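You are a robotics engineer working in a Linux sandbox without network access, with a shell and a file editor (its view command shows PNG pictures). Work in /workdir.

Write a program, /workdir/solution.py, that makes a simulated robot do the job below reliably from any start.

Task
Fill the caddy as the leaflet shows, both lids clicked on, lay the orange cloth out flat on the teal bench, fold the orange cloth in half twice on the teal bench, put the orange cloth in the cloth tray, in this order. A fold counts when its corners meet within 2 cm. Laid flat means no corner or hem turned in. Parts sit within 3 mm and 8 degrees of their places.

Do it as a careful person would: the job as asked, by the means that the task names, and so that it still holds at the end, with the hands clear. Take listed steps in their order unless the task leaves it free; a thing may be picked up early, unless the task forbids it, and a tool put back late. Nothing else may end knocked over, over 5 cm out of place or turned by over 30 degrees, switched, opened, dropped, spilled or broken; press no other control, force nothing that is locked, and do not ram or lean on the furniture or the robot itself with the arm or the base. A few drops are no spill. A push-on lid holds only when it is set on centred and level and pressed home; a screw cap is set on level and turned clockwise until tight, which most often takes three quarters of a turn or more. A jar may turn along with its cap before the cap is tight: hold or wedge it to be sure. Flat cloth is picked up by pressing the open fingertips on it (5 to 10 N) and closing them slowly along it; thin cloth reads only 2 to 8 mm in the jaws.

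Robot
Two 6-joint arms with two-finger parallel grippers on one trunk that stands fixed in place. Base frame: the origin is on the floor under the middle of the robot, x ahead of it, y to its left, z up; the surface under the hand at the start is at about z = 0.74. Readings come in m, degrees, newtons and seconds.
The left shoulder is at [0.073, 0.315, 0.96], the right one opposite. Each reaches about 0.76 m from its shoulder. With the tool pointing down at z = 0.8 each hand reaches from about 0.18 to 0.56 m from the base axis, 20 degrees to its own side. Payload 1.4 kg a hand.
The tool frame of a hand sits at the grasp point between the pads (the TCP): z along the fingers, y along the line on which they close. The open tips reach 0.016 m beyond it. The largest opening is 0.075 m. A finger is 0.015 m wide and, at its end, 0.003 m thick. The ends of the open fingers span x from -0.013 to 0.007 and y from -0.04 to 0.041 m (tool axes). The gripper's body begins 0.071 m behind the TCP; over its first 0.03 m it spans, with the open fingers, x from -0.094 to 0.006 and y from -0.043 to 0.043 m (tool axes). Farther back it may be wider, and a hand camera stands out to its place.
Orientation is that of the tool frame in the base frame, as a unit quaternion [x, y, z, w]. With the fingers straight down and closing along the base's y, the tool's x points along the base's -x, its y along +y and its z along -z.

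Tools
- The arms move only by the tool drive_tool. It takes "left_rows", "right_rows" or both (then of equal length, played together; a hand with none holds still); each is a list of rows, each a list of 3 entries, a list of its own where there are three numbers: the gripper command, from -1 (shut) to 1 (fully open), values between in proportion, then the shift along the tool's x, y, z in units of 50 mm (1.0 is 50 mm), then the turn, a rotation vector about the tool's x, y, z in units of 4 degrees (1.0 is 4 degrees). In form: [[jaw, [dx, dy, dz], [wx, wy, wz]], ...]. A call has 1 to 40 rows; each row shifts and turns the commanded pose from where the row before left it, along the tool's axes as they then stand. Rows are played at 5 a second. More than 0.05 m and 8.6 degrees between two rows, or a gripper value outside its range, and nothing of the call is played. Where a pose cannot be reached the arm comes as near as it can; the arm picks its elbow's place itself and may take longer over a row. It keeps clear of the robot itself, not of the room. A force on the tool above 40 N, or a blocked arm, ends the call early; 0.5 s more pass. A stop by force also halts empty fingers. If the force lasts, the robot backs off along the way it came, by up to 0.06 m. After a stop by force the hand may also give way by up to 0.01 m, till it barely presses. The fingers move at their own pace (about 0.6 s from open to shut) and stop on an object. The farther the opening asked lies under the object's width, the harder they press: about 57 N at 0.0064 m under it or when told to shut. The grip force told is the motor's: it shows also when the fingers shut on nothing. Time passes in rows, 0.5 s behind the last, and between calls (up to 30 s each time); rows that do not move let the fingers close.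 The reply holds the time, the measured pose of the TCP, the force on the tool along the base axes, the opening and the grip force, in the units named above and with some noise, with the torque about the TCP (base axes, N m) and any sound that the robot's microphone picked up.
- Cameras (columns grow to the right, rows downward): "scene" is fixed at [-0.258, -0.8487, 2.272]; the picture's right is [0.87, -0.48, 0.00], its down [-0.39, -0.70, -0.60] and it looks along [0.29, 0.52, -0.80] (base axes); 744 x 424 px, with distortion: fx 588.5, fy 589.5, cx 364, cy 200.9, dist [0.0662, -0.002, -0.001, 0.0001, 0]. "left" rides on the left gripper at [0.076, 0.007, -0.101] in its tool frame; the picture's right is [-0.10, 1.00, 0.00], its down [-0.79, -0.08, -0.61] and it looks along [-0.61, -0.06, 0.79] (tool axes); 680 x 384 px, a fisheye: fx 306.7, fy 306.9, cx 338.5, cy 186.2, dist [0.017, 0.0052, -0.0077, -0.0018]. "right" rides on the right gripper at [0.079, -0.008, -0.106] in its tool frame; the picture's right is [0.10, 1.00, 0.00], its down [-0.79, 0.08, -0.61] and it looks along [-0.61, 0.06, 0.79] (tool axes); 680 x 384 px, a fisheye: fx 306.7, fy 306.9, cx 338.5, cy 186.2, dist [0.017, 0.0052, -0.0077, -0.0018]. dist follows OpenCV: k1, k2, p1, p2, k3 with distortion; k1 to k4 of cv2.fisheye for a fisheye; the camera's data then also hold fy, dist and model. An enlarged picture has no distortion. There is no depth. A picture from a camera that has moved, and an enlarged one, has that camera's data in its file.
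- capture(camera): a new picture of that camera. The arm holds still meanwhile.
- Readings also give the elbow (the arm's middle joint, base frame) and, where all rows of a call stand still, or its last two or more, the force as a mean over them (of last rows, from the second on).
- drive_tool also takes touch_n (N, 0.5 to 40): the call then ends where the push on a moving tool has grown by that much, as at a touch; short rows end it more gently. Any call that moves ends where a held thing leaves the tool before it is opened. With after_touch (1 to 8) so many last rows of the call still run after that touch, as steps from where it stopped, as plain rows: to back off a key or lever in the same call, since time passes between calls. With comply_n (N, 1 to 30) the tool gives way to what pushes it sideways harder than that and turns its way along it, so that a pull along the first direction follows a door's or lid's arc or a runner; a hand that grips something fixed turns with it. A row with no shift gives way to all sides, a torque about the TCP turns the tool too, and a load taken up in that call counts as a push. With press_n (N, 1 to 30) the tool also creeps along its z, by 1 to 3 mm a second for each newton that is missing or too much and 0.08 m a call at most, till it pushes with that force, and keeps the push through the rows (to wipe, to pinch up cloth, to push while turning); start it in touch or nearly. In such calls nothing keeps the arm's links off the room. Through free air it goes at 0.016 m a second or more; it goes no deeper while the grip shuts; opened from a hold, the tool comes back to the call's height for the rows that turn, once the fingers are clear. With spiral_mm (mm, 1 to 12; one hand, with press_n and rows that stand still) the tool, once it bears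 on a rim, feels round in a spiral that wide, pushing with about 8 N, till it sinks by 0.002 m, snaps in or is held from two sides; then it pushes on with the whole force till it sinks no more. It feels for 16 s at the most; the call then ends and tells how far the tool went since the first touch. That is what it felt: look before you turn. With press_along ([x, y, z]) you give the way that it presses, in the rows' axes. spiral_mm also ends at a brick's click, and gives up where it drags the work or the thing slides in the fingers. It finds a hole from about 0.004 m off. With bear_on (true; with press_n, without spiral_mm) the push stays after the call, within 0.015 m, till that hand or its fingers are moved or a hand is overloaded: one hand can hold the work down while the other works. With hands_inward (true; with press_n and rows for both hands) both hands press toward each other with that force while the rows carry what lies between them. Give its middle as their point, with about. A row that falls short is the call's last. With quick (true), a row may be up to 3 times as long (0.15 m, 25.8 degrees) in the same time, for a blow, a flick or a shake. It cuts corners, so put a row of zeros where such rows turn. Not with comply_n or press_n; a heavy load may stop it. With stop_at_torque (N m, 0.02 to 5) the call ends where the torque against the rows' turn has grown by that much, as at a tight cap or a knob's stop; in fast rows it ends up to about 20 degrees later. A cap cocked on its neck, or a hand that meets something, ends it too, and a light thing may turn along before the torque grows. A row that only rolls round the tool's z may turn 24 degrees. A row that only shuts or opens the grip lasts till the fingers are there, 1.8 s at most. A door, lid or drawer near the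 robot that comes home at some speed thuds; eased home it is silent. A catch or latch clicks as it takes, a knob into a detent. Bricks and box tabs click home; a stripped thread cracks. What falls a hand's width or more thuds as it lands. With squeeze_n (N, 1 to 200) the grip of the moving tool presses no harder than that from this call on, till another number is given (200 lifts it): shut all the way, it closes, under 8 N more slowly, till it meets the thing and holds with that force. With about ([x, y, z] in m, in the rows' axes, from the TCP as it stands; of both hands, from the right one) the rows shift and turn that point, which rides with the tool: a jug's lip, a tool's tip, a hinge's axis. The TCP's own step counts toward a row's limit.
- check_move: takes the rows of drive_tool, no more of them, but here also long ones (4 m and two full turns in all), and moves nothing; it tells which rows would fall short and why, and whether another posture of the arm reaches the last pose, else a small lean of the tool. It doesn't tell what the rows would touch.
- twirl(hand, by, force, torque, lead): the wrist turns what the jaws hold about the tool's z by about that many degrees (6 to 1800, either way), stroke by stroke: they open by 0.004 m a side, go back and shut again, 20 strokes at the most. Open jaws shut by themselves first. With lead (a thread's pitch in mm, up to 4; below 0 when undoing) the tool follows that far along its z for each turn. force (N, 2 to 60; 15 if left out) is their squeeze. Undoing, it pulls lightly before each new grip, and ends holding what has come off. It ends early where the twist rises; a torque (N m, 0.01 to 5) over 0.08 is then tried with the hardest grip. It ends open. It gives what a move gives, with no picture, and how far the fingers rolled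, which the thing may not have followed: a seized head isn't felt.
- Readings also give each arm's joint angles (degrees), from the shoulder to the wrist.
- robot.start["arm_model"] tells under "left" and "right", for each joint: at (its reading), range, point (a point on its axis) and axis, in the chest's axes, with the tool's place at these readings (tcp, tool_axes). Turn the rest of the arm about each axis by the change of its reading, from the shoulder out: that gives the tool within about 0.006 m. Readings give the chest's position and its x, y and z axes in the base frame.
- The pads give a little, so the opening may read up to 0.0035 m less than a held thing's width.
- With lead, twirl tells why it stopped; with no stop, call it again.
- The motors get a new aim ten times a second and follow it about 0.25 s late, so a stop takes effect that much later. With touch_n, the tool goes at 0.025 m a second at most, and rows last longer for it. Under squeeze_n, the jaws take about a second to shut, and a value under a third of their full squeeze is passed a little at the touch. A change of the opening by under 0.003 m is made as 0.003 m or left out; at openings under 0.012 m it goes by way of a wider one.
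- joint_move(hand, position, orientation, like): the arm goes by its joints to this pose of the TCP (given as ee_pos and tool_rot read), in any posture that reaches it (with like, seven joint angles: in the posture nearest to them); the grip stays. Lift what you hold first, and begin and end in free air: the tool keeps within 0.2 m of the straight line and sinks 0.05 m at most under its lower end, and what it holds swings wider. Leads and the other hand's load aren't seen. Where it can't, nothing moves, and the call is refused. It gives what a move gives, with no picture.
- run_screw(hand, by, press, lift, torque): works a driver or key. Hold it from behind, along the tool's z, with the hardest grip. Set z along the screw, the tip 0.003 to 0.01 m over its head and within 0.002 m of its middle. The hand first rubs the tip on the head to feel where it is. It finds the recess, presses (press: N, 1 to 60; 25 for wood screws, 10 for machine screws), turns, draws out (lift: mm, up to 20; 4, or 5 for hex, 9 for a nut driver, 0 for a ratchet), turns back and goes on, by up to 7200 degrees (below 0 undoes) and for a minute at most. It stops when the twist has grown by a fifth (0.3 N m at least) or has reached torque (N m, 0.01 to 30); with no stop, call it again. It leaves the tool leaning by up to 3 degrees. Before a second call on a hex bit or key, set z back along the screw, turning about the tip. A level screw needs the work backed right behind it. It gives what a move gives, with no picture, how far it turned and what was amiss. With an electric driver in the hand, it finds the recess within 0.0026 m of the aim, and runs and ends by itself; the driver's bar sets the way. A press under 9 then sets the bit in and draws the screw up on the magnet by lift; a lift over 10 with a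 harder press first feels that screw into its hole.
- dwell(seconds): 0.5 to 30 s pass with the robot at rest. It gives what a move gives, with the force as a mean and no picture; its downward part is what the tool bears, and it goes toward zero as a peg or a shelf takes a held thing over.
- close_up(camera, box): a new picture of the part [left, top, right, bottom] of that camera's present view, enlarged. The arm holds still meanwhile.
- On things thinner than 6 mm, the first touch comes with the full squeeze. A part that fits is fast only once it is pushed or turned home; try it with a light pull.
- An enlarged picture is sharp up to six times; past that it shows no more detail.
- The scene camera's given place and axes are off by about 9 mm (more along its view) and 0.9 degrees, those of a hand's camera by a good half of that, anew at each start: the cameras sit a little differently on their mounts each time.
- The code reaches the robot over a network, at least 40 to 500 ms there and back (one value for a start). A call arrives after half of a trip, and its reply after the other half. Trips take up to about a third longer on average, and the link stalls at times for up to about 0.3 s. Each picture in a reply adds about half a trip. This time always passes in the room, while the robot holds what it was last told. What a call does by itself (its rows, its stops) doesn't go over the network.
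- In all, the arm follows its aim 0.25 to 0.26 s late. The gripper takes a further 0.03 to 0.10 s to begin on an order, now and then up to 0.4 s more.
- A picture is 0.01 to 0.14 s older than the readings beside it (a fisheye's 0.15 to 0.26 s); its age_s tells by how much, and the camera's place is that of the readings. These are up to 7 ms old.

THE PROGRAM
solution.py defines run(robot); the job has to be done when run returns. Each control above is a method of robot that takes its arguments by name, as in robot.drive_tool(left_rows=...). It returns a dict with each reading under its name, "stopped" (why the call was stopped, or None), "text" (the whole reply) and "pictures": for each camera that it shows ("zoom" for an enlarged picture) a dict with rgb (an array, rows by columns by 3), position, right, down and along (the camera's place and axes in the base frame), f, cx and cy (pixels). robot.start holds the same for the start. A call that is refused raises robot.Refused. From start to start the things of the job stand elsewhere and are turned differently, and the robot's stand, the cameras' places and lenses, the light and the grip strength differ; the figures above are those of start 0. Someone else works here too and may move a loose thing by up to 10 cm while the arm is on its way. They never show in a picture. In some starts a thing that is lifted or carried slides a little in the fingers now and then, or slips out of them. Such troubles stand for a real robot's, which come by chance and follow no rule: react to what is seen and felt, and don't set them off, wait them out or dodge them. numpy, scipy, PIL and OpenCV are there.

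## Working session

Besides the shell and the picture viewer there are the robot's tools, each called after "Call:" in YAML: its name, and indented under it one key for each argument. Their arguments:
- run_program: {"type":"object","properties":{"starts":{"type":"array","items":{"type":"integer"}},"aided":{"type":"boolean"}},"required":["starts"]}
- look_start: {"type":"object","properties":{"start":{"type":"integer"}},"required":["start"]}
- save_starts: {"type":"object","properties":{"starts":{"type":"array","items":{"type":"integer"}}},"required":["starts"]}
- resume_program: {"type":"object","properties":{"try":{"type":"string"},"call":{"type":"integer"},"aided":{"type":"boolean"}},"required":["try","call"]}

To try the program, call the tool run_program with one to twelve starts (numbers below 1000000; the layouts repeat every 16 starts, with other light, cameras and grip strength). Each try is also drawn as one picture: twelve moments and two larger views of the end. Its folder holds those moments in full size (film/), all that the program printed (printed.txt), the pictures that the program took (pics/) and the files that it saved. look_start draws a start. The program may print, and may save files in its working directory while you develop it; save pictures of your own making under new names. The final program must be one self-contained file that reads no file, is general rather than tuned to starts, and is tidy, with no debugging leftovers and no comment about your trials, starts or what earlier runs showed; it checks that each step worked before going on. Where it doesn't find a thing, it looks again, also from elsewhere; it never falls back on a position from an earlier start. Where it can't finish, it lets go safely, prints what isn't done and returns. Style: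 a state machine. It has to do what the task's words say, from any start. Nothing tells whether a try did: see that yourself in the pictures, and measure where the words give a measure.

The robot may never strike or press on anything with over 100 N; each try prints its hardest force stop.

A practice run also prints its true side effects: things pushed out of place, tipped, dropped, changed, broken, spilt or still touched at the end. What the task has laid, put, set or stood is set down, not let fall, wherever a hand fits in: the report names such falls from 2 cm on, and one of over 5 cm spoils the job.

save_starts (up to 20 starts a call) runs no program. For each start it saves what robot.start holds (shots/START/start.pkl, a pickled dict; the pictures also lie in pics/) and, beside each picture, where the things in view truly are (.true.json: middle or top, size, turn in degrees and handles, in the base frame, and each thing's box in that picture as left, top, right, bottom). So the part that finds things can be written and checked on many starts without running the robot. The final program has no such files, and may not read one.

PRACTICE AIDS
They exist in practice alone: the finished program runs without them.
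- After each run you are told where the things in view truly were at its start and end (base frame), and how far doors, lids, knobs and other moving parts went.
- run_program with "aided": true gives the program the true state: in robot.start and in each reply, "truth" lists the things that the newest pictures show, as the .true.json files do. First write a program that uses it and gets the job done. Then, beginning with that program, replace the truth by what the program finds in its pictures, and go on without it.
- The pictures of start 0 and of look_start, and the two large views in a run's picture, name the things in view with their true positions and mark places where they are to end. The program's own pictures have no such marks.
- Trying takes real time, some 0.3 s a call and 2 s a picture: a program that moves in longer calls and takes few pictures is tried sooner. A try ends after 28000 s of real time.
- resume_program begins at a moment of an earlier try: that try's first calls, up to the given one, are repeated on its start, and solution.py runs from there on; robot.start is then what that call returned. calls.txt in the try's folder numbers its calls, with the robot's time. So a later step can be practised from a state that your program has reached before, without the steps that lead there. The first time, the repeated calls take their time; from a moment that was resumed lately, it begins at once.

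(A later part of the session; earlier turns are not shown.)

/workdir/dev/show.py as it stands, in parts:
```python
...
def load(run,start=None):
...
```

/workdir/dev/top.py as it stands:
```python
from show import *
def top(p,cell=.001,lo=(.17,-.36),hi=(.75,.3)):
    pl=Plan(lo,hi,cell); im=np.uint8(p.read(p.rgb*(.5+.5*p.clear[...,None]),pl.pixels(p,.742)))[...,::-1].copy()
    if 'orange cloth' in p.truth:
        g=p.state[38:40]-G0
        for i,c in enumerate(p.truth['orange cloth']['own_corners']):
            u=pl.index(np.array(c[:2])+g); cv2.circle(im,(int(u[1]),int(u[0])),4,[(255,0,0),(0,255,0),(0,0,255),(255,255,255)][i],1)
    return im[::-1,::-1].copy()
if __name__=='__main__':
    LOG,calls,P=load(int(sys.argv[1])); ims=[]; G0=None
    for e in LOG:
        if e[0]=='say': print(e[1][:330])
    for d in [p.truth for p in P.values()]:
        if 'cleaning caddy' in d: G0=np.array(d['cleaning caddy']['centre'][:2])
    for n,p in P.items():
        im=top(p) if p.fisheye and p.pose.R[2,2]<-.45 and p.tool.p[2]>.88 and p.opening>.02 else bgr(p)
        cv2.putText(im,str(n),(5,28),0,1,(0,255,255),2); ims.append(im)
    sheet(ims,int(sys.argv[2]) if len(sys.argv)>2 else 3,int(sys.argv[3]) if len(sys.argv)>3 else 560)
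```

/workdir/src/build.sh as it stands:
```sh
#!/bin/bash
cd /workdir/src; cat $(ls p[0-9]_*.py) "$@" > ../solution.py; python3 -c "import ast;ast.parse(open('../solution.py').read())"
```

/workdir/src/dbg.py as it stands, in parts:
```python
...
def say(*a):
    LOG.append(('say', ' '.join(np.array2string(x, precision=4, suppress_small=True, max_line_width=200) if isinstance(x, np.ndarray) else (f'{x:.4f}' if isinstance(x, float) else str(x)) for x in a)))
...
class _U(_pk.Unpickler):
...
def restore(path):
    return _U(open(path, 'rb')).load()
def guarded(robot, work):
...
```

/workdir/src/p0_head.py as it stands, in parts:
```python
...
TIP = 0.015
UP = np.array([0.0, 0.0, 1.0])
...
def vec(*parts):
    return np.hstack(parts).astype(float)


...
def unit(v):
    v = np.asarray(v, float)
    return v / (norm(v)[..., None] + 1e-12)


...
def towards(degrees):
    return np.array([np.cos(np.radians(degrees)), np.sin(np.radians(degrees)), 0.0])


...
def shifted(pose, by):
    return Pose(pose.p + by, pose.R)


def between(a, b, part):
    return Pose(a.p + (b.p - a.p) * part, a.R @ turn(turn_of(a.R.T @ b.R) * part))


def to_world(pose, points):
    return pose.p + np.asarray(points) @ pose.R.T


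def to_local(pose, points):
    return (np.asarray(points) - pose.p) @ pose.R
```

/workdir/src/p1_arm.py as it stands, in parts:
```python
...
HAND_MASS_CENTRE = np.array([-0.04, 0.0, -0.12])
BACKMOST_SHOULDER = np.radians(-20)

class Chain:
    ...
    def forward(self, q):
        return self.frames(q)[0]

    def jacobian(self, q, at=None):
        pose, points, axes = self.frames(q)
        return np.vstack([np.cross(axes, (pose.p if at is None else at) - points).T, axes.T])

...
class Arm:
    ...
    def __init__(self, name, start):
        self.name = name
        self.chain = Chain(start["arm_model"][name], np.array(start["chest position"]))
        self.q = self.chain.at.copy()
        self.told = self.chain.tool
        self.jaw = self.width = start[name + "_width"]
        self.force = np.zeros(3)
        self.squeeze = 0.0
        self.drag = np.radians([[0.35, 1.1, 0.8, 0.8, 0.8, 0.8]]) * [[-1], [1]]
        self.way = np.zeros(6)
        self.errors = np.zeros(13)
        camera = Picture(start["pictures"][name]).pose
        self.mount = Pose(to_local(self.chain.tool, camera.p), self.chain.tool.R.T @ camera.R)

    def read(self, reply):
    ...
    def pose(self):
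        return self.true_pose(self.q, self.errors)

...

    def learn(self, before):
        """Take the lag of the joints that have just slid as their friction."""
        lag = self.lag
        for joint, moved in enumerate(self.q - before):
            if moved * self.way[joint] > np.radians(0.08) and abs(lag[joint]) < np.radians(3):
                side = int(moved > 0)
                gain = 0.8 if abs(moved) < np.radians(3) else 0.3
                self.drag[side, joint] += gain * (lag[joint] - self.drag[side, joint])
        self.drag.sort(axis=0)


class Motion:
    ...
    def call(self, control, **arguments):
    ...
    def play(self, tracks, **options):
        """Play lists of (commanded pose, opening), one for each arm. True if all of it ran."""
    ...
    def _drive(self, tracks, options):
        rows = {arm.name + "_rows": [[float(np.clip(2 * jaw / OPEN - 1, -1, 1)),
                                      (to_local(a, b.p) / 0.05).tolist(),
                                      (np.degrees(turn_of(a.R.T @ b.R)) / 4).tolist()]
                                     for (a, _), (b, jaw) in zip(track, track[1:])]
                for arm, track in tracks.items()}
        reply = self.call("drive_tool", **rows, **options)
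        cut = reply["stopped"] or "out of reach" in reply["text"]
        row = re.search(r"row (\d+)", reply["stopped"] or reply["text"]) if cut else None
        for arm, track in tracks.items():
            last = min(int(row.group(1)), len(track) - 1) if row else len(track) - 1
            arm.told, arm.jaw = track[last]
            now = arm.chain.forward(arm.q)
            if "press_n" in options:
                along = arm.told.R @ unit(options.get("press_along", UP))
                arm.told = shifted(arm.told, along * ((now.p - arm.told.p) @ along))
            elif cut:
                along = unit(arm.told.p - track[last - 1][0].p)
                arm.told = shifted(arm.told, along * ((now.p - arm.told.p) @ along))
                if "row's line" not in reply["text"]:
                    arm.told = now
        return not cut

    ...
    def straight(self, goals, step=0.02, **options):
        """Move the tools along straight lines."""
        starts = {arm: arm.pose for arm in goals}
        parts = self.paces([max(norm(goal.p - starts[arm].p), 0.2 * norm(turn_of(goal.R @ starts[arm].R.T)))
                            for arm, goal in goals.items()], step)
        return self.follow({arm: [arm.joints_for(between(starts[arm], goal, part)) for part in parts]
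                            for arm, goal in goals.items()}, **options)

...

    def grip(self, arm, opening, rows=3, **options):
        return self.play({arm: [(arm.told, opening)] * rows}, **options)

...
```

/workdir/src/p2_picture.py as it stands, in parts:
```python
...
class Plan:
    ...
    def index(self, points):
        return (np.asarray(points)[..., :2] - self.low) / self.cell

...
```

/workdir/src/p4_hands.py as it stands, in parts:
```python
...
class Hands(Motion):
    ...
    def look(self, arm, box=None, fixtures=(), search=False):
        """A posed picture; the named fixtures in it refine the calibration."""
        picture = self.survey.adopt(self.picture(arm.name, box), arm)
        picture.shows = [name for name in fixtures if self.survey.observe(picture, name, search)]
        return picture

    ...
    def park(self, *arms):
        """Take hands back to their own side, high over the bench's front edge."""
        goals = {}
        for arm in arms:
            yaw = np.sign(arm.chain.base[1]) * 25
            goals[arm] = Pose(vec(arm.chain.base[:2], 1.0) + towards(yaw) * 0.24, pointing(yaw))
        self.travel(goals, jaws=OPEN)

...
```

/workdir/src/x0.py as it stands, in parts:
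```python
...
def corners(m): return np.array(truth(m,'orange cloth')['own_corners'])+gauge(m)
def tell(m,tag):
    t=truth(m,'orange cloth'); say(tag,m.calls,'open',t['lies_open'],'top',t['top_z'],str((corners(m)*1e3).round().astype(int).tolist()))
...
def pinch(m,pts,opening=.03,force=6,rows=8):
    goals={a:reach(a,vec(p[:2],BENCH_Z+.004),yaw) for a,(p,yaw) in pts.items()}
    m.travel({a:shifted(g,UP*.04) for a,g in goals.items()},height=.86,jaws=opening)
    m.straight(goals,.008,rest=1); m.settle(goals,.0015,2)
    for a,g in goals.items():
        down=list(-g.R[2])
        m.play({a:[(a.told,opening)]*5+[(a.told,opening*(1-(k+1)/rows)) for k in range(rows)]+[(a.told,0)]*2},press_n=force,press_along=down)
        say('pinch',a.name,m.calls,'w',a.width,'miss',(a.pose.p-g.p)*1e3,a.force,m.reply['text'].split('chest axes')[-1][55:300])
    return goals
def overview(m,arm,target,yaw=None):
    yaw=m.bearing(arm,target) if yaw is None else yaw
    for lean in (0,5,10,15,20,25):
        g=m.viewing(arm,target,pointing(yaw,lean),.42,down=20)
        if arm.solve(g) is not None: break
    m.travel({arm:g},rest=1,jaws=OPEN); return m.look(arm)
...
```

```bash
cd /workdir/src; python3 - <<'E'
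s=open('p1_arm.py').read()
s=s.replace("BACKMOST_SHOULDER =","STIFFNESS = np.array([80.0, 80.0, 80.0, 10.0, 10.0, 10.0])\nBACKMOST_SHOULDER =")
s=s.replace("        self.way = np.zeros(6)\n","        self.way = np.zeros(6)\n        self.astray = False\n")
s=s.replace('''    def learn(self''','''    def effort(self, force, point):
        """The lead of the joints that makes a point of the tool push with a force."""
        at = to_world(self.chain.forward(self.q), point)
        return self.chain.jacobian(self.q, at)[:3].T @ force / STIFFNESS

    def learn(self''')
a=s.index("            now = arm.chain.forward(arm.q)\n            if \"press_n\""); b=s.index("        return not cut")
s=s[:a]+'''            now = arm.chain.forward(arm.q)
            if "now the measured one" in reply["text"]:
                arm.told = now
            elif "row's line" in reply["text"]:
                along = unit(arm.told.p - track[last - 1][0].p)
                arm.told = shifted(arm.told, along * ((now.p - arm.told.p) @ along))
            elif cut:
                arm.told = between(track[last - 1][0], arm.told, 0.5)
            arm.astray |= bool(cut) and "now the measured one" not in reply["text"]
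'''+s[b:]
s=s.replace('''    def grip(self''','''    def regain(self, arm):
        """In free air, make sure of the commanded pose after a call that was cut short."""
        if arm.astray:
            now = arm.chain.forward(arm.q)
            self.call("joint_move", hand=arm.name, position=now.p.tolist(),
                      orientation=Rotation.from_matrix(now.R).as_quat().tolist())
            arm.told, arm.astray = now, False

    def push(self, loads, openings, point=(0, 0, TIP), **options):
        """Press with a force from each tool where it stands, a row for each opening, then ease off."""
        tracks = {}
        for arm, force in loads.items():
            rest, effort = arm.q + arm.lag, arm.effort(force, point)
            shares = np.minimum(np.arange(1, len(openings) + 1) / 3, 1).tolist() + [0.5, 0]
            tracks[arm] = [(arm.chain.forward(rest + effort * share), opening)
                           for share, opening in zip(shares, list(openings) + [openings[-1]] * 2)]
        return self.play(tracks, **options)

    def grip(self''')
open('p1_arm.py','w').write(s)
s=open('dbg.py').read()
s=s.replace("    return _U(open(path, 'rb')).load()","    o = _U(open(path, 'rb')).load(); m = getattr(o, 'hands', o)\n    for a in m.arms.values(): a.__dict__.setdefault('astray', False)\n    return o")
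open('dbg.py','w').write(s)
s=open('x0.py').read()
a=s.index('    for a,g in goals.items():\n        down'); b=s.index('    return goals')
s=s[:a]+'''    ok=m.push({a:-UP*force for a in goals},[opening]*4+list(np.linspace(opening,0,rows+1)[1:])+[0]*2)
    if not ok: say('cut',m.reply['stopped'],[a.width for a in goals]); m.push({a:-UP*force for a in goals},[0]*5)
    for a,g in goals.items(): say('pinch',a.name,m.calls,'w %.1f'%(a.width*1e3),'miss',((a.pose.p-g.p)*1e3).round(1))
'''+s[b:]
s=s.replace("BENCH_Z+.004","BENCH_Z+.001")
open('x0.py','w').write(s)
E
cat > x1.py <<'E'
def work(robot):
    m=restore('/workdir/runs/010_start2/ck33.pkl'); L,R=m.left,m.right
    m.park(L); overview(m,R,vec(.43,-.05,.74)); tell(m,'start'); box=(230,50,450,270)
    for inside,op,yaw,F,rows in ((.002,.03,70,6,6),(.002,.03,70,2,3),(.015,.05,70,6,10),(.025,.06,70,7,12),(.035,.06,70,7,12),(.015,.05,115,6,10),(.025,.06,25,7,12)):
        c=corners(m); A=c[3]-towards(80)*inside; say('--',inside,op,yaw,F)
        g=pinch(m,{R:(A,yaw)},op,F,rows)[R]
        m.straight({R:shifted(g,UP*.04)},.008,rest=1); m.look(R,box); say('up',R.width*1e3,m.reply['stopped'],(to_local(R.pose,corners(m)[3])*1e3).round())
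        m.straight({R:shifted(g,UP*.004+towards(80)*.003)},.008); m.grip(R,.04); m.straight({R:shifted(g,UP*.05)},.01,rest=1); m.look(R,box)
E
./build.sh dbg.py x0.py x1.py
```

```text
(no output)
```

Call:
resume_program:
  try: "010_start2"
  call: 33
  aided: true

```text
start 2: the program ran to its end; ended at 241 s after 86 calls; force stops 0; side effects: none; picture: runs/014_start2/film.png
truly, at the start (base frame, m): blue pump dispenser middle [0.413, 0.322, 0.777], turned -68.0 degrees; white swab tube middle [0.389, 0.248, 0.779], turned -22.0 degrees; yellow cleaner dropper middle [0.452, 0.469, 0.785], turned -152.0 degrees; red dust blower middle [0.48, 0.157, 0.79], turned -32.0 degrees; steel dispenser lid middle [0.352, 0.42, 0.747], turned -159.0 degrees; green tube lid middle [0.309, 0.345, 0.747], turned 142.0 degrees; orange cloth middle [0.433, -0.058, 0.758], its own corners [[0.456, -0.034, 0.741], [0.484, -0.102, 0.741], [0.317, -0.062, 0.741], [0.383, 0.083, 0.742]], 31% lying open; teal bench top [0.54, 0.05, 0.74], turned -90.0 degrees; cloth tray top [0.435, -0.35, 0.744], turned -90.0 degrees; cleaning caddy middle [0.535, 0.31, 0.753], turned -90.0 degrees; cloth tray middle [0.435, -0.35, 0.752], turned -90.0 degrees; leaflet middle [0.71, 0.327, 0.873], turned -91.0 degrees
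truly, at the end (base frame, m): blue pump dispenser middle [0.413, 0.322, 0.777], turned -68.0 degrees; white swab tube middle [0.389, 0.248, 0.779], turned -22.0 degrees; yellow cleaner dropper middle [0.452, 0.469, 0.785], turned -152.0 degrees; red dust blower middle [0.48, 0.157, 0.79], turned -32.0 degrees; steel dispenser lid middle [0.352, 0.42, 0.747], turned -159.0 degrees; green tube lid middle [0.309, 0.345, 0.747], turned 142.0 degrees; orange cloth middle [0.412, -0.028, 0.756], its own corners [[0.439, -0.018, 0.741], [0.488, -0.103, 0.742], [0.316, -0.064, 0.741], [0.333, 0.125, 0.75]], 38% lying open; teal bench top [0.54, 0.05, 0.74], turned -90.0 degrees; cloth tray top [0.435, -0.35, 0.744], turned -90.0 degrees; cleaning caddy middle [0.535, 0.31, 0.753], turned -90.0 degrees; leaflet middle [0.71, 0.327, 0.873], turned -91.0 degrees
```

```bash
cd /workdir/dev; python3 top.py 14 5 340
```

```text
start 36 open 0.3100 top 0.8050 [[448, -37, 741], [476, -105, 741], [309, -65, 741], [375, 80, 742]]
-- 0.0020 0.0300 70 6
pinch right 42 w 0.0 miss [2.  1.6 0.1]
up 0.0000 None [ 5. -1. 44.]
-- 0.0020 0.0300 70 2
pinch right 55 w 0.8 miss [0.6 1.  1.5]
up 0.8000 None [ 5.  8. 47.]
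-- 0.0150 0.0500 70 6
pinch right 66 w 1.5 miss [ 7.4 -2.8 -0. ]
up 1.5000 None [-5.  2. 12.]
-- 0.0250 0.0600 70 7
pinch right 78 w 1.8 miss [ 3.7 -2.   0.3]
up 1.8000 None [-18.   2.  -6.]
-- 0.0350 0.0600 70 7
pinch right 90 w 1.8 miss [ 4.1 -2.2  0.8]
up 1.8000 None [-27.   0. -16.]
-- 0.0150 0.0500 115 6
pinch right 101 w 2.5 miss [ 6.   2.3 -0.3]
up 2.0000 None [-9.  4.  6.]
-- 0.0250 0.0600 25 7
pinch right 113 w 2.0 miss [  4.7 -12.5   0.2]
up 1.8000 None [-17.   1.  11.]
```

View /workdir/v/a.png

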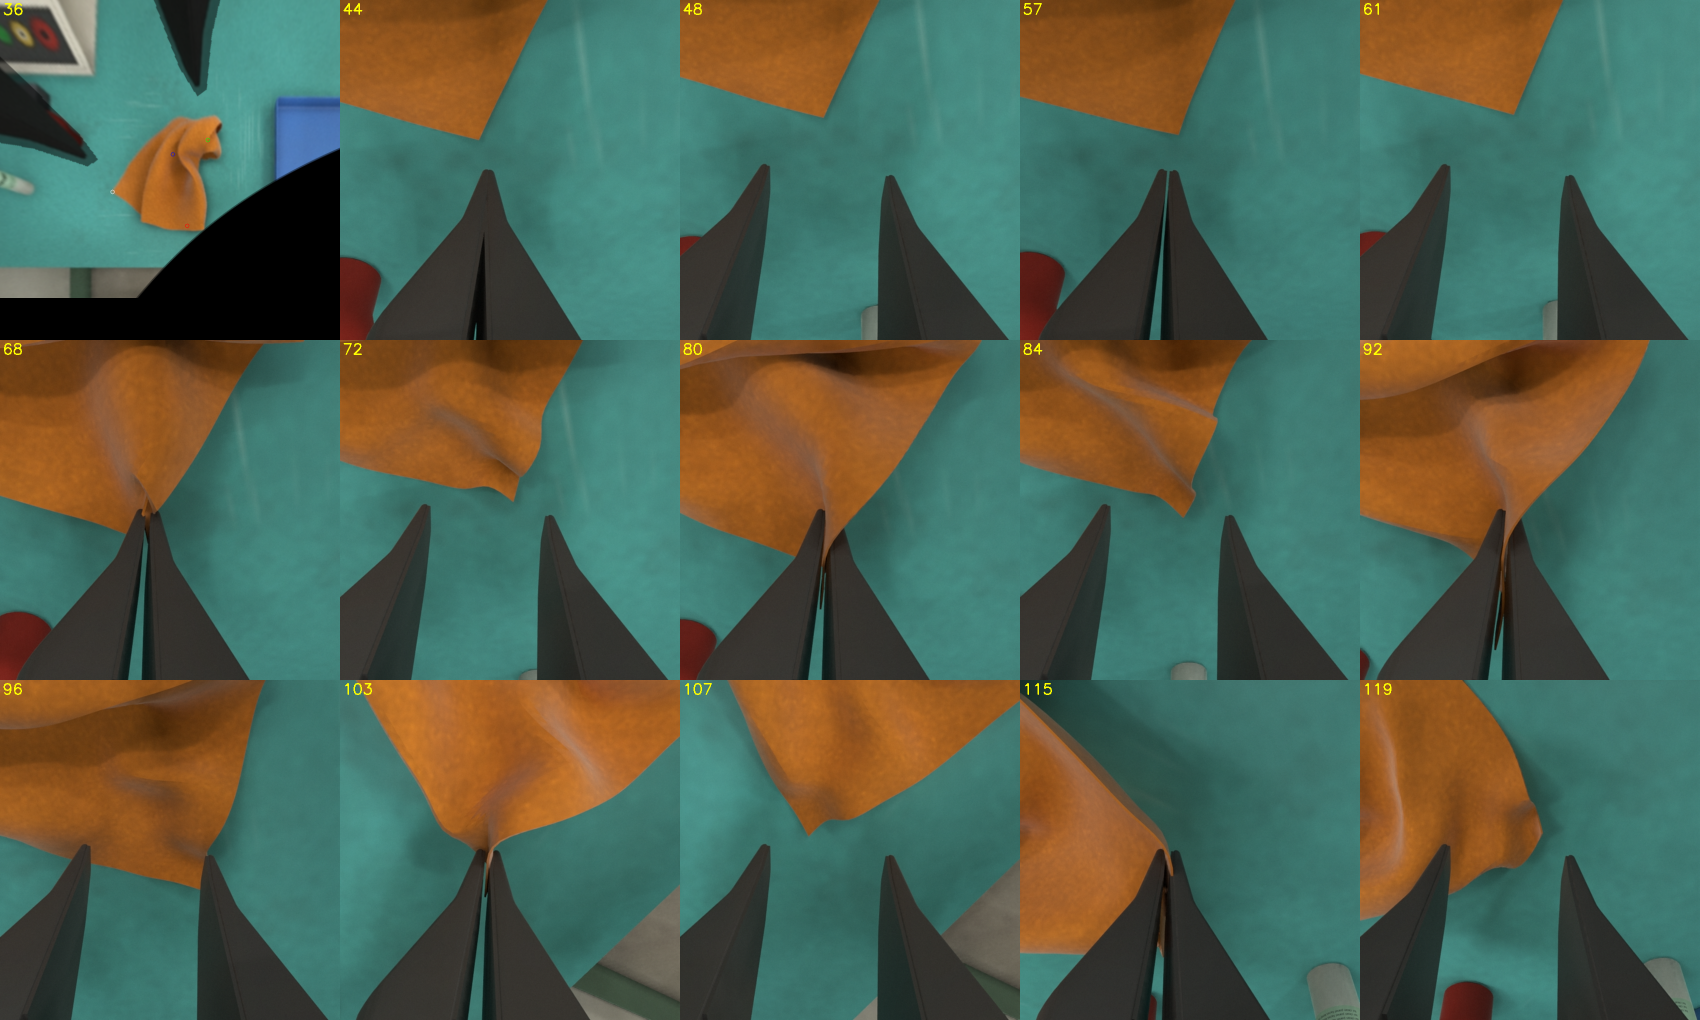

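```bash
cd /workdir; ls; ls src dev runs; wc -l src/*.py; cat src/p0_head.py src/p1_arm.py
```

```text
dev
pics
runs
shots
solution.py
src
start0
tab.py
v
dev:
D.pkl
M.pkl
S.pkl
S2.pkl
a1.py
a10.py
a2.py
a3.py
a4.py
a5.py
a6.py
a7.py
a8.py
a9.py
arm0.py
c1.py
cam.py
e1.py
e2.py
e3.py
e4.py
fit0.py
k1.py
kin.py
lib.py
poses.pkl
reach.py
s1.py
s10.py
s2.py
s3.py
s4.py
s5.py
s6.py
s7.py
s8.py
s9.py
sheet.py
show.py
top.py

runs:
002_start3
003_start3
004_start4
005_start0
005_start13
005_start2
005_start9
006_start3
007_start3
008_start3
009_start0
009_start13
009_start2
009_start4
010_start2
010_start4
011_start2
012_start2
013_start2
014_start2

src:
build.sh
dbg.py
p0_head.py
p1_arm.py
p2_picture.py
p3_survey.py
p4_hands.py
t1.py
t2.py
t3.py
x0.py
x1.py
x2.py
   50 src/dbg.py
   93 src/p0_head.py
  318 src/p1_arm.py
  183 src/p2_picture.py
  213 src/p3_survey.py
  120 src/p4_hands.py
   17 src/t1.py
   17 src/t2.py
   20 src/t3.py
   27 src/x0.py
    8 src/x1.py
   11 src/x2.py
 1077 total
"""Fill the cleaning caddy, then flatten the cloth, fold it twice and put it in the tray."""
import itertools
import re
from collections import namedtuple

import cv2
import numpy as np
from scipy.linalg import block_diag
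from scipy.ndimage import gaussian_filter1d
from scipy.spatial.transform import Rotation

BENCH_Z = 0.74
HANDS = ("left", "right")
OPEN = 0.075
TIP = 0.015
UP = np.array([0.0, 0.0, 1.0])


class Trouble(Exception):
    """A step did not work; the state machine decides whether to try again."""


# ------------------------------------------------------------------ geometry

Pose = namedtuple("Pose", "p R")


def vec(*parts):
    return np.hstack(parts).astype(float)


def norm(v):
    return np.linalg.norm(v, axis=-1)


def unit(v):
    v = np.asarray(v, float)
    return v / (norm(v)[..., None] + 1e-12)


def cross(a, b):
    return np.array([a[1] * b[2] - a[2] * b[1], a[2] * b[0] - a[0] * b[2], a[0] * b[1] - a[1] * b[0]])


def turn(rotvec):
    return cv2.Rodrigues(np.asarray(rotvec, float))[0]


def turn_of(matrix):
    return Rotation.from_matrix(matrix).as_rotvec()


def squared_up(matrix):
    u, _, v = np.linalg.svd(matrix)
    return u @ v


def angle_about(axis, a, b):
    return np.arctan2(axis @ cross(a, b), a @ b - (a @ axis) * (b @ axis))


def wrapped(angle):
    return (angle + np.pi) % (2 * np.pi) - np.pi


def heading(v):
    return np.degrees(np.arctan2(v[1], v[0]))


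def towards(degrees):
    return np.array([np.cos(np.radians(degrees)), np.sin(np.radians(degrees)), 0.0])


def pointing(yaw=0.0, lean=0.0):
    """Tool axes with the jaws level: the camera looks along yaw, and the fingers lean that way."""
    return turn(UP * np.radians(yaw)) @ turn([0, -np.radians(lean), 0]) @ np.diag([-1.0, 1.0, -1.0])


def shifted(pose, by):
    return Pose(pose.p + by, pose.R)


def between(a, b, part):
    return Pose(a.p + (b.p - a.p) * part, a.R @ turn(turn_of(a.R.T @ b.R) * part))


def to_world(pose, points):
    return pose.p + np.asarray(points) @ pose.R.T


def to_local(pose, points):
    return (np.asarray(points) - pose.p) @ pose.R


# ---------------------------------------------------------------------- arms

JOINTS = [0, 1, 3, 4, 5, 6]
LIMIT_MARGIN = np.radians(3.0)
HAND_MASS_CENTRE = np.array([-0.04, 0.0, -0.12])
STIFFNESS = np.array([80.0, 80.0, 80.0, 10.0, 10.0, 10.0])
BACKMOST_SHOULDER = np.radians(-20)


class Chain:
    """Kinematics of one arm: a turret, three parallel pitch joints and a two-axis wrist."""

    def __init__(self, model, chest):
        self.at = np.radians(model["at"])[JOINTS]
        self.low, self.high = np.radians(model["range"])[JOINTS].T
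        self.points = np.array(model["point"])[JOINTS] + chest
        self.axes = unit(np.array(model["axis"])[JOINTS])
        self.tool = Pose(np.array(model["tcp"]) + chest, squared_up(np.array(model["tool_axes"]).T))
        self.wrist = self.points[5] + self.axes[5] * ((self.points[4] - self.points[5]) @ self.axes[5])
        self.radial = cross(self.axes[1], UP)
        self.base = self.points[0]

    def frames(self, q):
        """The tool's pose, and a point on and the direction of each joint's axis."""
        rot, shift, points, axes = np.eye(3), np.zeros(3), [], []
        for point, axis, angle in zip(self.points, self.axes, q - self.at):
            points.append(rot @ point + shift)
            axes.append(rot @ axis)
            step = turn(axis * angle)
            shift, rot = shift + rot @ (point - step @ point), rot @ step
        return Pose(rot @ self.tool.p + shift, rot @ self.tool.R), np.array(points), np.array(axes)

    def forward(self, q):
        return self.frames(q)[0]

    def jacobian(self, q, at=None):
        pose, points, axes = self.frames(q)
        return np.vstack([np.cross(axes, (pose.p if at is None else at) - points).T, axes.T])

    def _in_plane(self, v):
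        return complex(v[2], v @ self.radial)

    def inverse(self, pose, margin):
        """Elbow-up joint angles for a pose, or None where it is out of reach."""
        pitch_axis, tool = self.axes[1], self.tool
        wrist = to_world(pose, to_local(tool, self.wrist))
        swing = angle_about(UP, self.radial, wrist - self.base)
        back = turn(-UP * swing)
        wrist, rot = self.base + back @ (wrist - self.base), back @ pose.R
        side = np.sign(self.axes[4] @ cross(pitch_axis, tool.R[:, 2]))
        tilt_axis = side * unit(cross(pitch_axis, rot[:, 2]))
        pitch = angle_about(pitch_axis, self.axes[4], tilt_axis)
        pitched = turn(pitch_axis * pitch)
        span = self._in_plane(wrist + pitched @ (self.points[3] - self.wrist) - self.points[1])
        upper = self._in_plane(self.points[2] - self.points[1])
        fore = self._in_plane(self.points[3] - self.points[2])
        cosine = (abs(upper) ** 2 + abs(span) ** 2 - abs(fore) ** 2) / (2 * abs(upper) * abs(span))
        if abs(cosine) > 0.985:
            return None
        elbow = abs(upper) * span / abs(span) * np.exp(-1j * np.arccos(cosine))
        first, second = np.angle(elbow / upper), np.angle((span - elbow) / fore)
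        tilt = angle_about(tilt_axis, pitched @ tool.R[:, 2], rot[:, 2])
        tilted = turn(tilt_axis * tilt) @ pitched
        roll = angle_about(tilted @ self.axes[5], tilted @ tool.R[:, 0], rot[:, 0])
        q = self.at + [swing * self.axes[0][2], first, second - first, pitch - second, tilt, roll]
        middle = (self.low + self.high) / 2
        q = middle + wrapped(q - middle)
        return q if self.room(q) >= margin else None

    def room(self, q):
        return min((q - self.low).min(), (self.high - q).min())

    def refine(self, q, pose, spread=0.001):
        """Joint angles near q that fit a read pose."""
        for _ in range(2):
            now, jac = self.forward(q), self.jacobian(q)
            weight = 1 / vec([1e-4] * 3, [spread] * 3)
            miss = vec(pose.p - now.p, turn_of(pose.R @ now.R.T)) * weight
            jac = jac * weight[:, None]
            q = q + np.linalg.solve(jac.T @ jac + np.eye(6) / 0.001 ** 2, jac.T @ miss)
        return q


class Arm:
    """One arm: its readings, the pose it was last told, its friction and its calibration."""

    def __init__(self, name, start):
        self.name = name
        self.chain = Chain(start["arm_model"][name], np.array(start["chest position"]))
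        self.q = self.chain.at.copy()
        self.told = self.chain.tool
        self.jaw = self.width = start[name + "_width"]
        self.force = np.zeros(3)
        self.squeeze = 0.0
        self.drag = np.radians([[0.35, 1.1, 0.8, 0.8, 0.8, 0.8]]) * [[-1], [1]]
        self.way = np.zeros(6)
        self.astray = False
        self.errors = np.zeros(13)
        camera = Picture(start["pictures"][name]).pose
        self.mount = Pose(to_local(self.chain.tool, camera.p), self.chain.tool.R.T @ camera.R)

    def read(self, reply):
        name = self.name
        if name + "_ee_pos" not in reply:
            return
        pose = Pose(np.array(reply[name + "_ee_pos"]), Rotation.from_quat(reply[name + "_tool_rot"]).as_matrix())
        self.q = self.chain.refine(np.radians(reply[name + "_joint angles"])[JOINTS], pose)
        self.width = reply[name + "_width"]
        self.squeeze = reply[name + "_finger_force"]
        self.force = np.array(reply.get(name + "_mean force", reply[name + "_force"]))

    def error_basis(self, q):
        """How the joints' true angles depend on their errors: offsets, the elbow's sag and the turret's scale."""
        pose, points, axes = self.chain.frames(q)
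        basis = np.eye(6, 8)
        basis[2, 6] = cross(to_world(pose, HAND_MASS_CENTRE) - points[2], -UP) @ axes[2]
        basis[0, 7] = q[0]
        return basis

    def true_pose(self, q, errors):
        """The errors are eight of the joints, then the shift and the tilt of the arm's foot."""
        tool = self.chain.forward(q + self.error_basis(q) @ errors[:8])
        foot, tilt = self.chain.base, turn(vec(errors[11:], 0))
        return Pose(foot + errors[8:11] + tilt @ (tool.p - foot), tilt @ tool.R)

    def error_jacobian(self, q):
        swivel = np.cross(np.eye(3), self.chain.forward(q).p - self.chain.base).T
        foot = np.block([[np.eye(3), swivel], [np.zeros((3, 3)), np.eye(3)]])
        return np.hstack([self.chain.jacobian(q) @ self.error_basis(q), foot[:, :5]])

    @property
    def pose(self):
        return self.true_pose(self.q, self.errors)

    def solve(self, pose, margin=2 * LIMIT_MARGIN):
        """The readings at which the tool truly has this pose, or None where it is out of reach."""
        foot, tilt = self.chain.base, turn(vec(self.errors[11:], 0))
        q = self.chain.inverse(Pose(foot + (pose.p - foot - self.errors[8:11]) @ tilt, tilt.T @ pose.R), -0.1)
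        if q is not None:
            q = q - self.error_basis(q) @ self.errors[:8]
        clear = q is not None and q[1] > BACKMOST_SHOULDER - 0.2 + 2 * margin
        return q if clear and self.chain.room(q) >= margin else None

    def joints_for(self, pose):
        q = self.solve(pose, np.radians(0.5))
        if q is None:
            raise Trouble(f"the {self.name} hand cannot reach {np.round(pose.p, 3)}")
        return q

    @property
    def lag(self):
        told = self.chain.inverse(self.told, -np.pi)
        return np.zeros(6) if told is None else self.chain.refine(told, self.told) - self.q

    def commands(self, path, share=1.0):
        """Joint commands that lead each moving joint by its friction."""
        lead, before, out = self.lag.clip(*self.drag), self.q, []
        for q in path:
            moving = np.abs(q - before) > np.radians(0.025)
            way = np.sign(q - before)
            drag = np.where(way > 0, self.drag[1], self.drag[0])
            lead = np.where(moving, drag * share, lead)
            self.way = np.where(moving, way, self.way)
            before = np.where(moving, q, before)
            out.append(np.clip(q + lead, self.chain.low + 0.004, self.chain.high - 0.004))
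        return out

    def effort(self, force, point):
        """The lead of the joints that makes a point of the tool push with a force."""
        at = to_world(self.chain.forward(self.q), point)
        return self.chain.jacobian(self.q, at)[:3].T @ force / STIFFNESS

    def learn(self, before):
        """Take the lag of the joints that have just slid as their friction."""
        lag = self.lag
        for joint, moved in enumerate(self.q - before):
            if moved * self.way[joint] > np.radians(0.08) and abs(lag[joint]) < np.radians(3):
                side = int(moved > 0)
                gain = 0.8 if abs(moved) < np.radians(3) else 0.3
                self.drag[side, joint] += gain * (lag[joint] - self.drag[side, joint])
        self.drag.sort(axis=0)


class Motion:
    """Moves the arms in true coordinates and takes pictures."""

    def __init__(self, robot):
        self.robot = robot
        self.arms = {name: Arm(name, robot.start) for name in HANDS}
        self.reply = robot.start

    def call(self, control, **arguments):
        try:
            reply = getattr(self.robot, control)(**arguments)
        except self.robot.Refused as refusal:
            raise Trouble(f"{control} was refused: {refusal}") from refusal
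        for arm in self.arms.values():
            arm.read(reply)
        self.reply = reply
        return reply

    def play(self, tracks, **options):
        """Play lists of (commanded pose, opening), one for each arm. True if all of it ran."""
        count = max(len(track) for track in tracks.values())
        tracks = {arm: [(arm.told, arm.jaw)] + track + track[-1:] * (count - len(track))
                  for arm, track in tracks.items()}
        steps = {arm: [track[0]] for arm, track in tracks.items()}
        for i in range(count):
            pairs = {arm: track[i:i + 2] for arm, track in tracks.items()}
            size = max(max(norm(b.p - a.p) / 0.049, norm(turn_of(a.R.T @ b.R)) / np.radians(8.4))
                       for (a, _), (b, _) in pairs.values())
            parts = int(size) + 1
            for arm, ((a, _), (b, jaw)) in pairs.items():
                steps[arm] += [(between(a, b, (k + 1) / parts), jaw) for k in range(parts)]
        total = len(next(iter(steps.values()))) - 1
        return all(self._drive({arm: track[i:i + 41] for arm, track in steps.items()}, options)
                   for i in range(0, total, 40))

    def _drive(self, tracks, options):
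        rows = {arm.name + "_rows": [[float(np.clip(2 * jaw / OPEN - 1, -1, 1)),
                                      (to_local(a, b.p) / 0.05).tolist(),
                                      (np.degrees(turn_of(a.R.T @ b.R)) / 4).tolist()]
                                     for (a, _), (b, jaw) in zip(track, track[1:])]
                for arm, track in tracks.items()}
        reply = self.call("drive_tool", **rows, **options)
        cut = reply["stopped"] or "out of reach" in reply["text"]
        row = re.search(r"row (\d+)", reply["stopped"] or reply["text"]) if cut else None
        for arm, track in tracks.items():
            last = min(int(row.group(1)), len(track) - 1) if row else len(track) - 1
            arm.told, arm.jaw = track[last]
            now = arm.chain.forward(arm.q)
            if "now the measured one" in reply["text"]:
                arm.told = now
            elif "row's line" in reply["text"]:
                along = unit(arm.told.p - track[last - 1][0].p)
                arm.told = shifted(arm.told, along * ((now.p - arm.told.p) @ along))
            elif cut:
                arm.told = between(track[last - 1][0], arm.told, 0.5)
            arm.astray |= bool(cut) and "now the measured one" not in reply["text"]
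        return not cut

    def follow(self, paths, jaws=None, share=1.0, rest=0, **options):
        """Take the arms through lists of joint readings, one a row."""
        tracks, befores = {}, {}
        for arm, path in paths.items():
            jaw = arm.jaw if jaws is None else jaws
            track = [(arm.chain.forward(q), jaw) for q in arm.commands(path, share)]
            tracks[arm], befores[arm] = track + track[-1:] * rest, arm.q
        done = self.play(tracks, **options)
        if done and "press_n" not in options:
            for arm, before in befores.items():
                arm.learn(before)
        return done

    @staticmethod
    def paces(lengths, step):
        """Parts of a way, one a row, that start and end gently."""
        count = int(np.ceil(max(lengths) / step)) or 1
        weights = np.minimum(np.minimum(np.arange(1, count + 3), np.arange(count + 2, 0, -1)), 3.0)
        if count < 3:
            weights = np.ones(count)
        return np.cumsum(weights) / weights.sum()

    def straight(self, goals, step=0.02, **options):
        """Move the tools along straight lines."""
        starts = {arm: arm.pose for arm in goals}
        parts = self.paces([max(norm(goal.p - starts[arm].p), 0.2 * norm(turn_of(goal.R @ starts[arm].R.T)))
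                            for arm, goal in goals.items()], step)
        return self.follow({arm: [arm.joints_for(between(starts[arm], goal, part)) for part in parts]
                            for arm, goal in goals.items()}, **options)

    def swing(self, goals, step=0.04, **options):
        """Move the tools by turning each joint evenly."""
        ends = {arm: arm.joints_for(goal) for arm, goal in goals.items()}
        parts = self.paces([max(norm(goals[arm].p - arm.pose.p), 0.3 * np.abs(end - arm.q).max())
                            for arm, end in ends.items()], step)
        return self.follow({arm: [arm.q + (end - arm.q) * part for part in parts] for arm, end in ends.items()},
                           **options)

    def settle(self, goals, within=0.0005, tries=5, point=np.zeros(3)):
        """Creep on until a point of each tool is where the goals have it."""
        for _ in range(tries):
            paths = {}
            for arm, goal in goals.items():
                now = arm.pose
                if (norm(to_world(now, point) - to_world(goal, point)) > within
                        or norm(turn_of(goal.R @ now.R.T)) > np.radians(0.2) + within * 8):
                    paths[arm] = [arm.joints_for(goal)]
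            if not paths or not self.follow(paths, share=0.95, rest=1):
                return

    def regain(self, arm):
        """In free air, make sure of the commanded pose after a call that was cut short."""
        if arm.astray:
            now = arm.chain.forward(arm.q)
            self.call("joint_move", hand=arm.name, position=now.p.tolist(),
                      orientation=Rotation.from_matrix(now.R).as_quat().tolist())
            arm.told, arm.astray = now, False

    def push(self, loads, openings, point=(0, 0, TIP), **options):
        """Press with a force from each tool where it stands, a row for each opening, then ease off."""
        tracks = {}
        for arm, force in loads.items():
            rest, effort = arm.q + arm.lag, arm.effort(force, point)
            shares = np.minimum(np.arange(1, len(openings) + 1) / 3, 1).tolist() + [0.5, 0]
            tracks[arm] = [(arm.chain.forward(rest + effort * share), opening)
                           for share, opening in zip(shares, list(openings) + [openings[-1]] * 2)]
        return self.play(tracks, **options)

    def grip(self, arm, opening, rows=3, **options):
        return self.play({arm: [(arm.told, opening)] * rows}, **options)

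    def picture(self, camera, box=None):
        if box is None:
            return Picture(self.call("capture", camera=camera)["pictures"][camera])
        return Picture(self.call("close_up", camera=camera, box=[int(v) for v in box])["pictures"]["zoom"])
```

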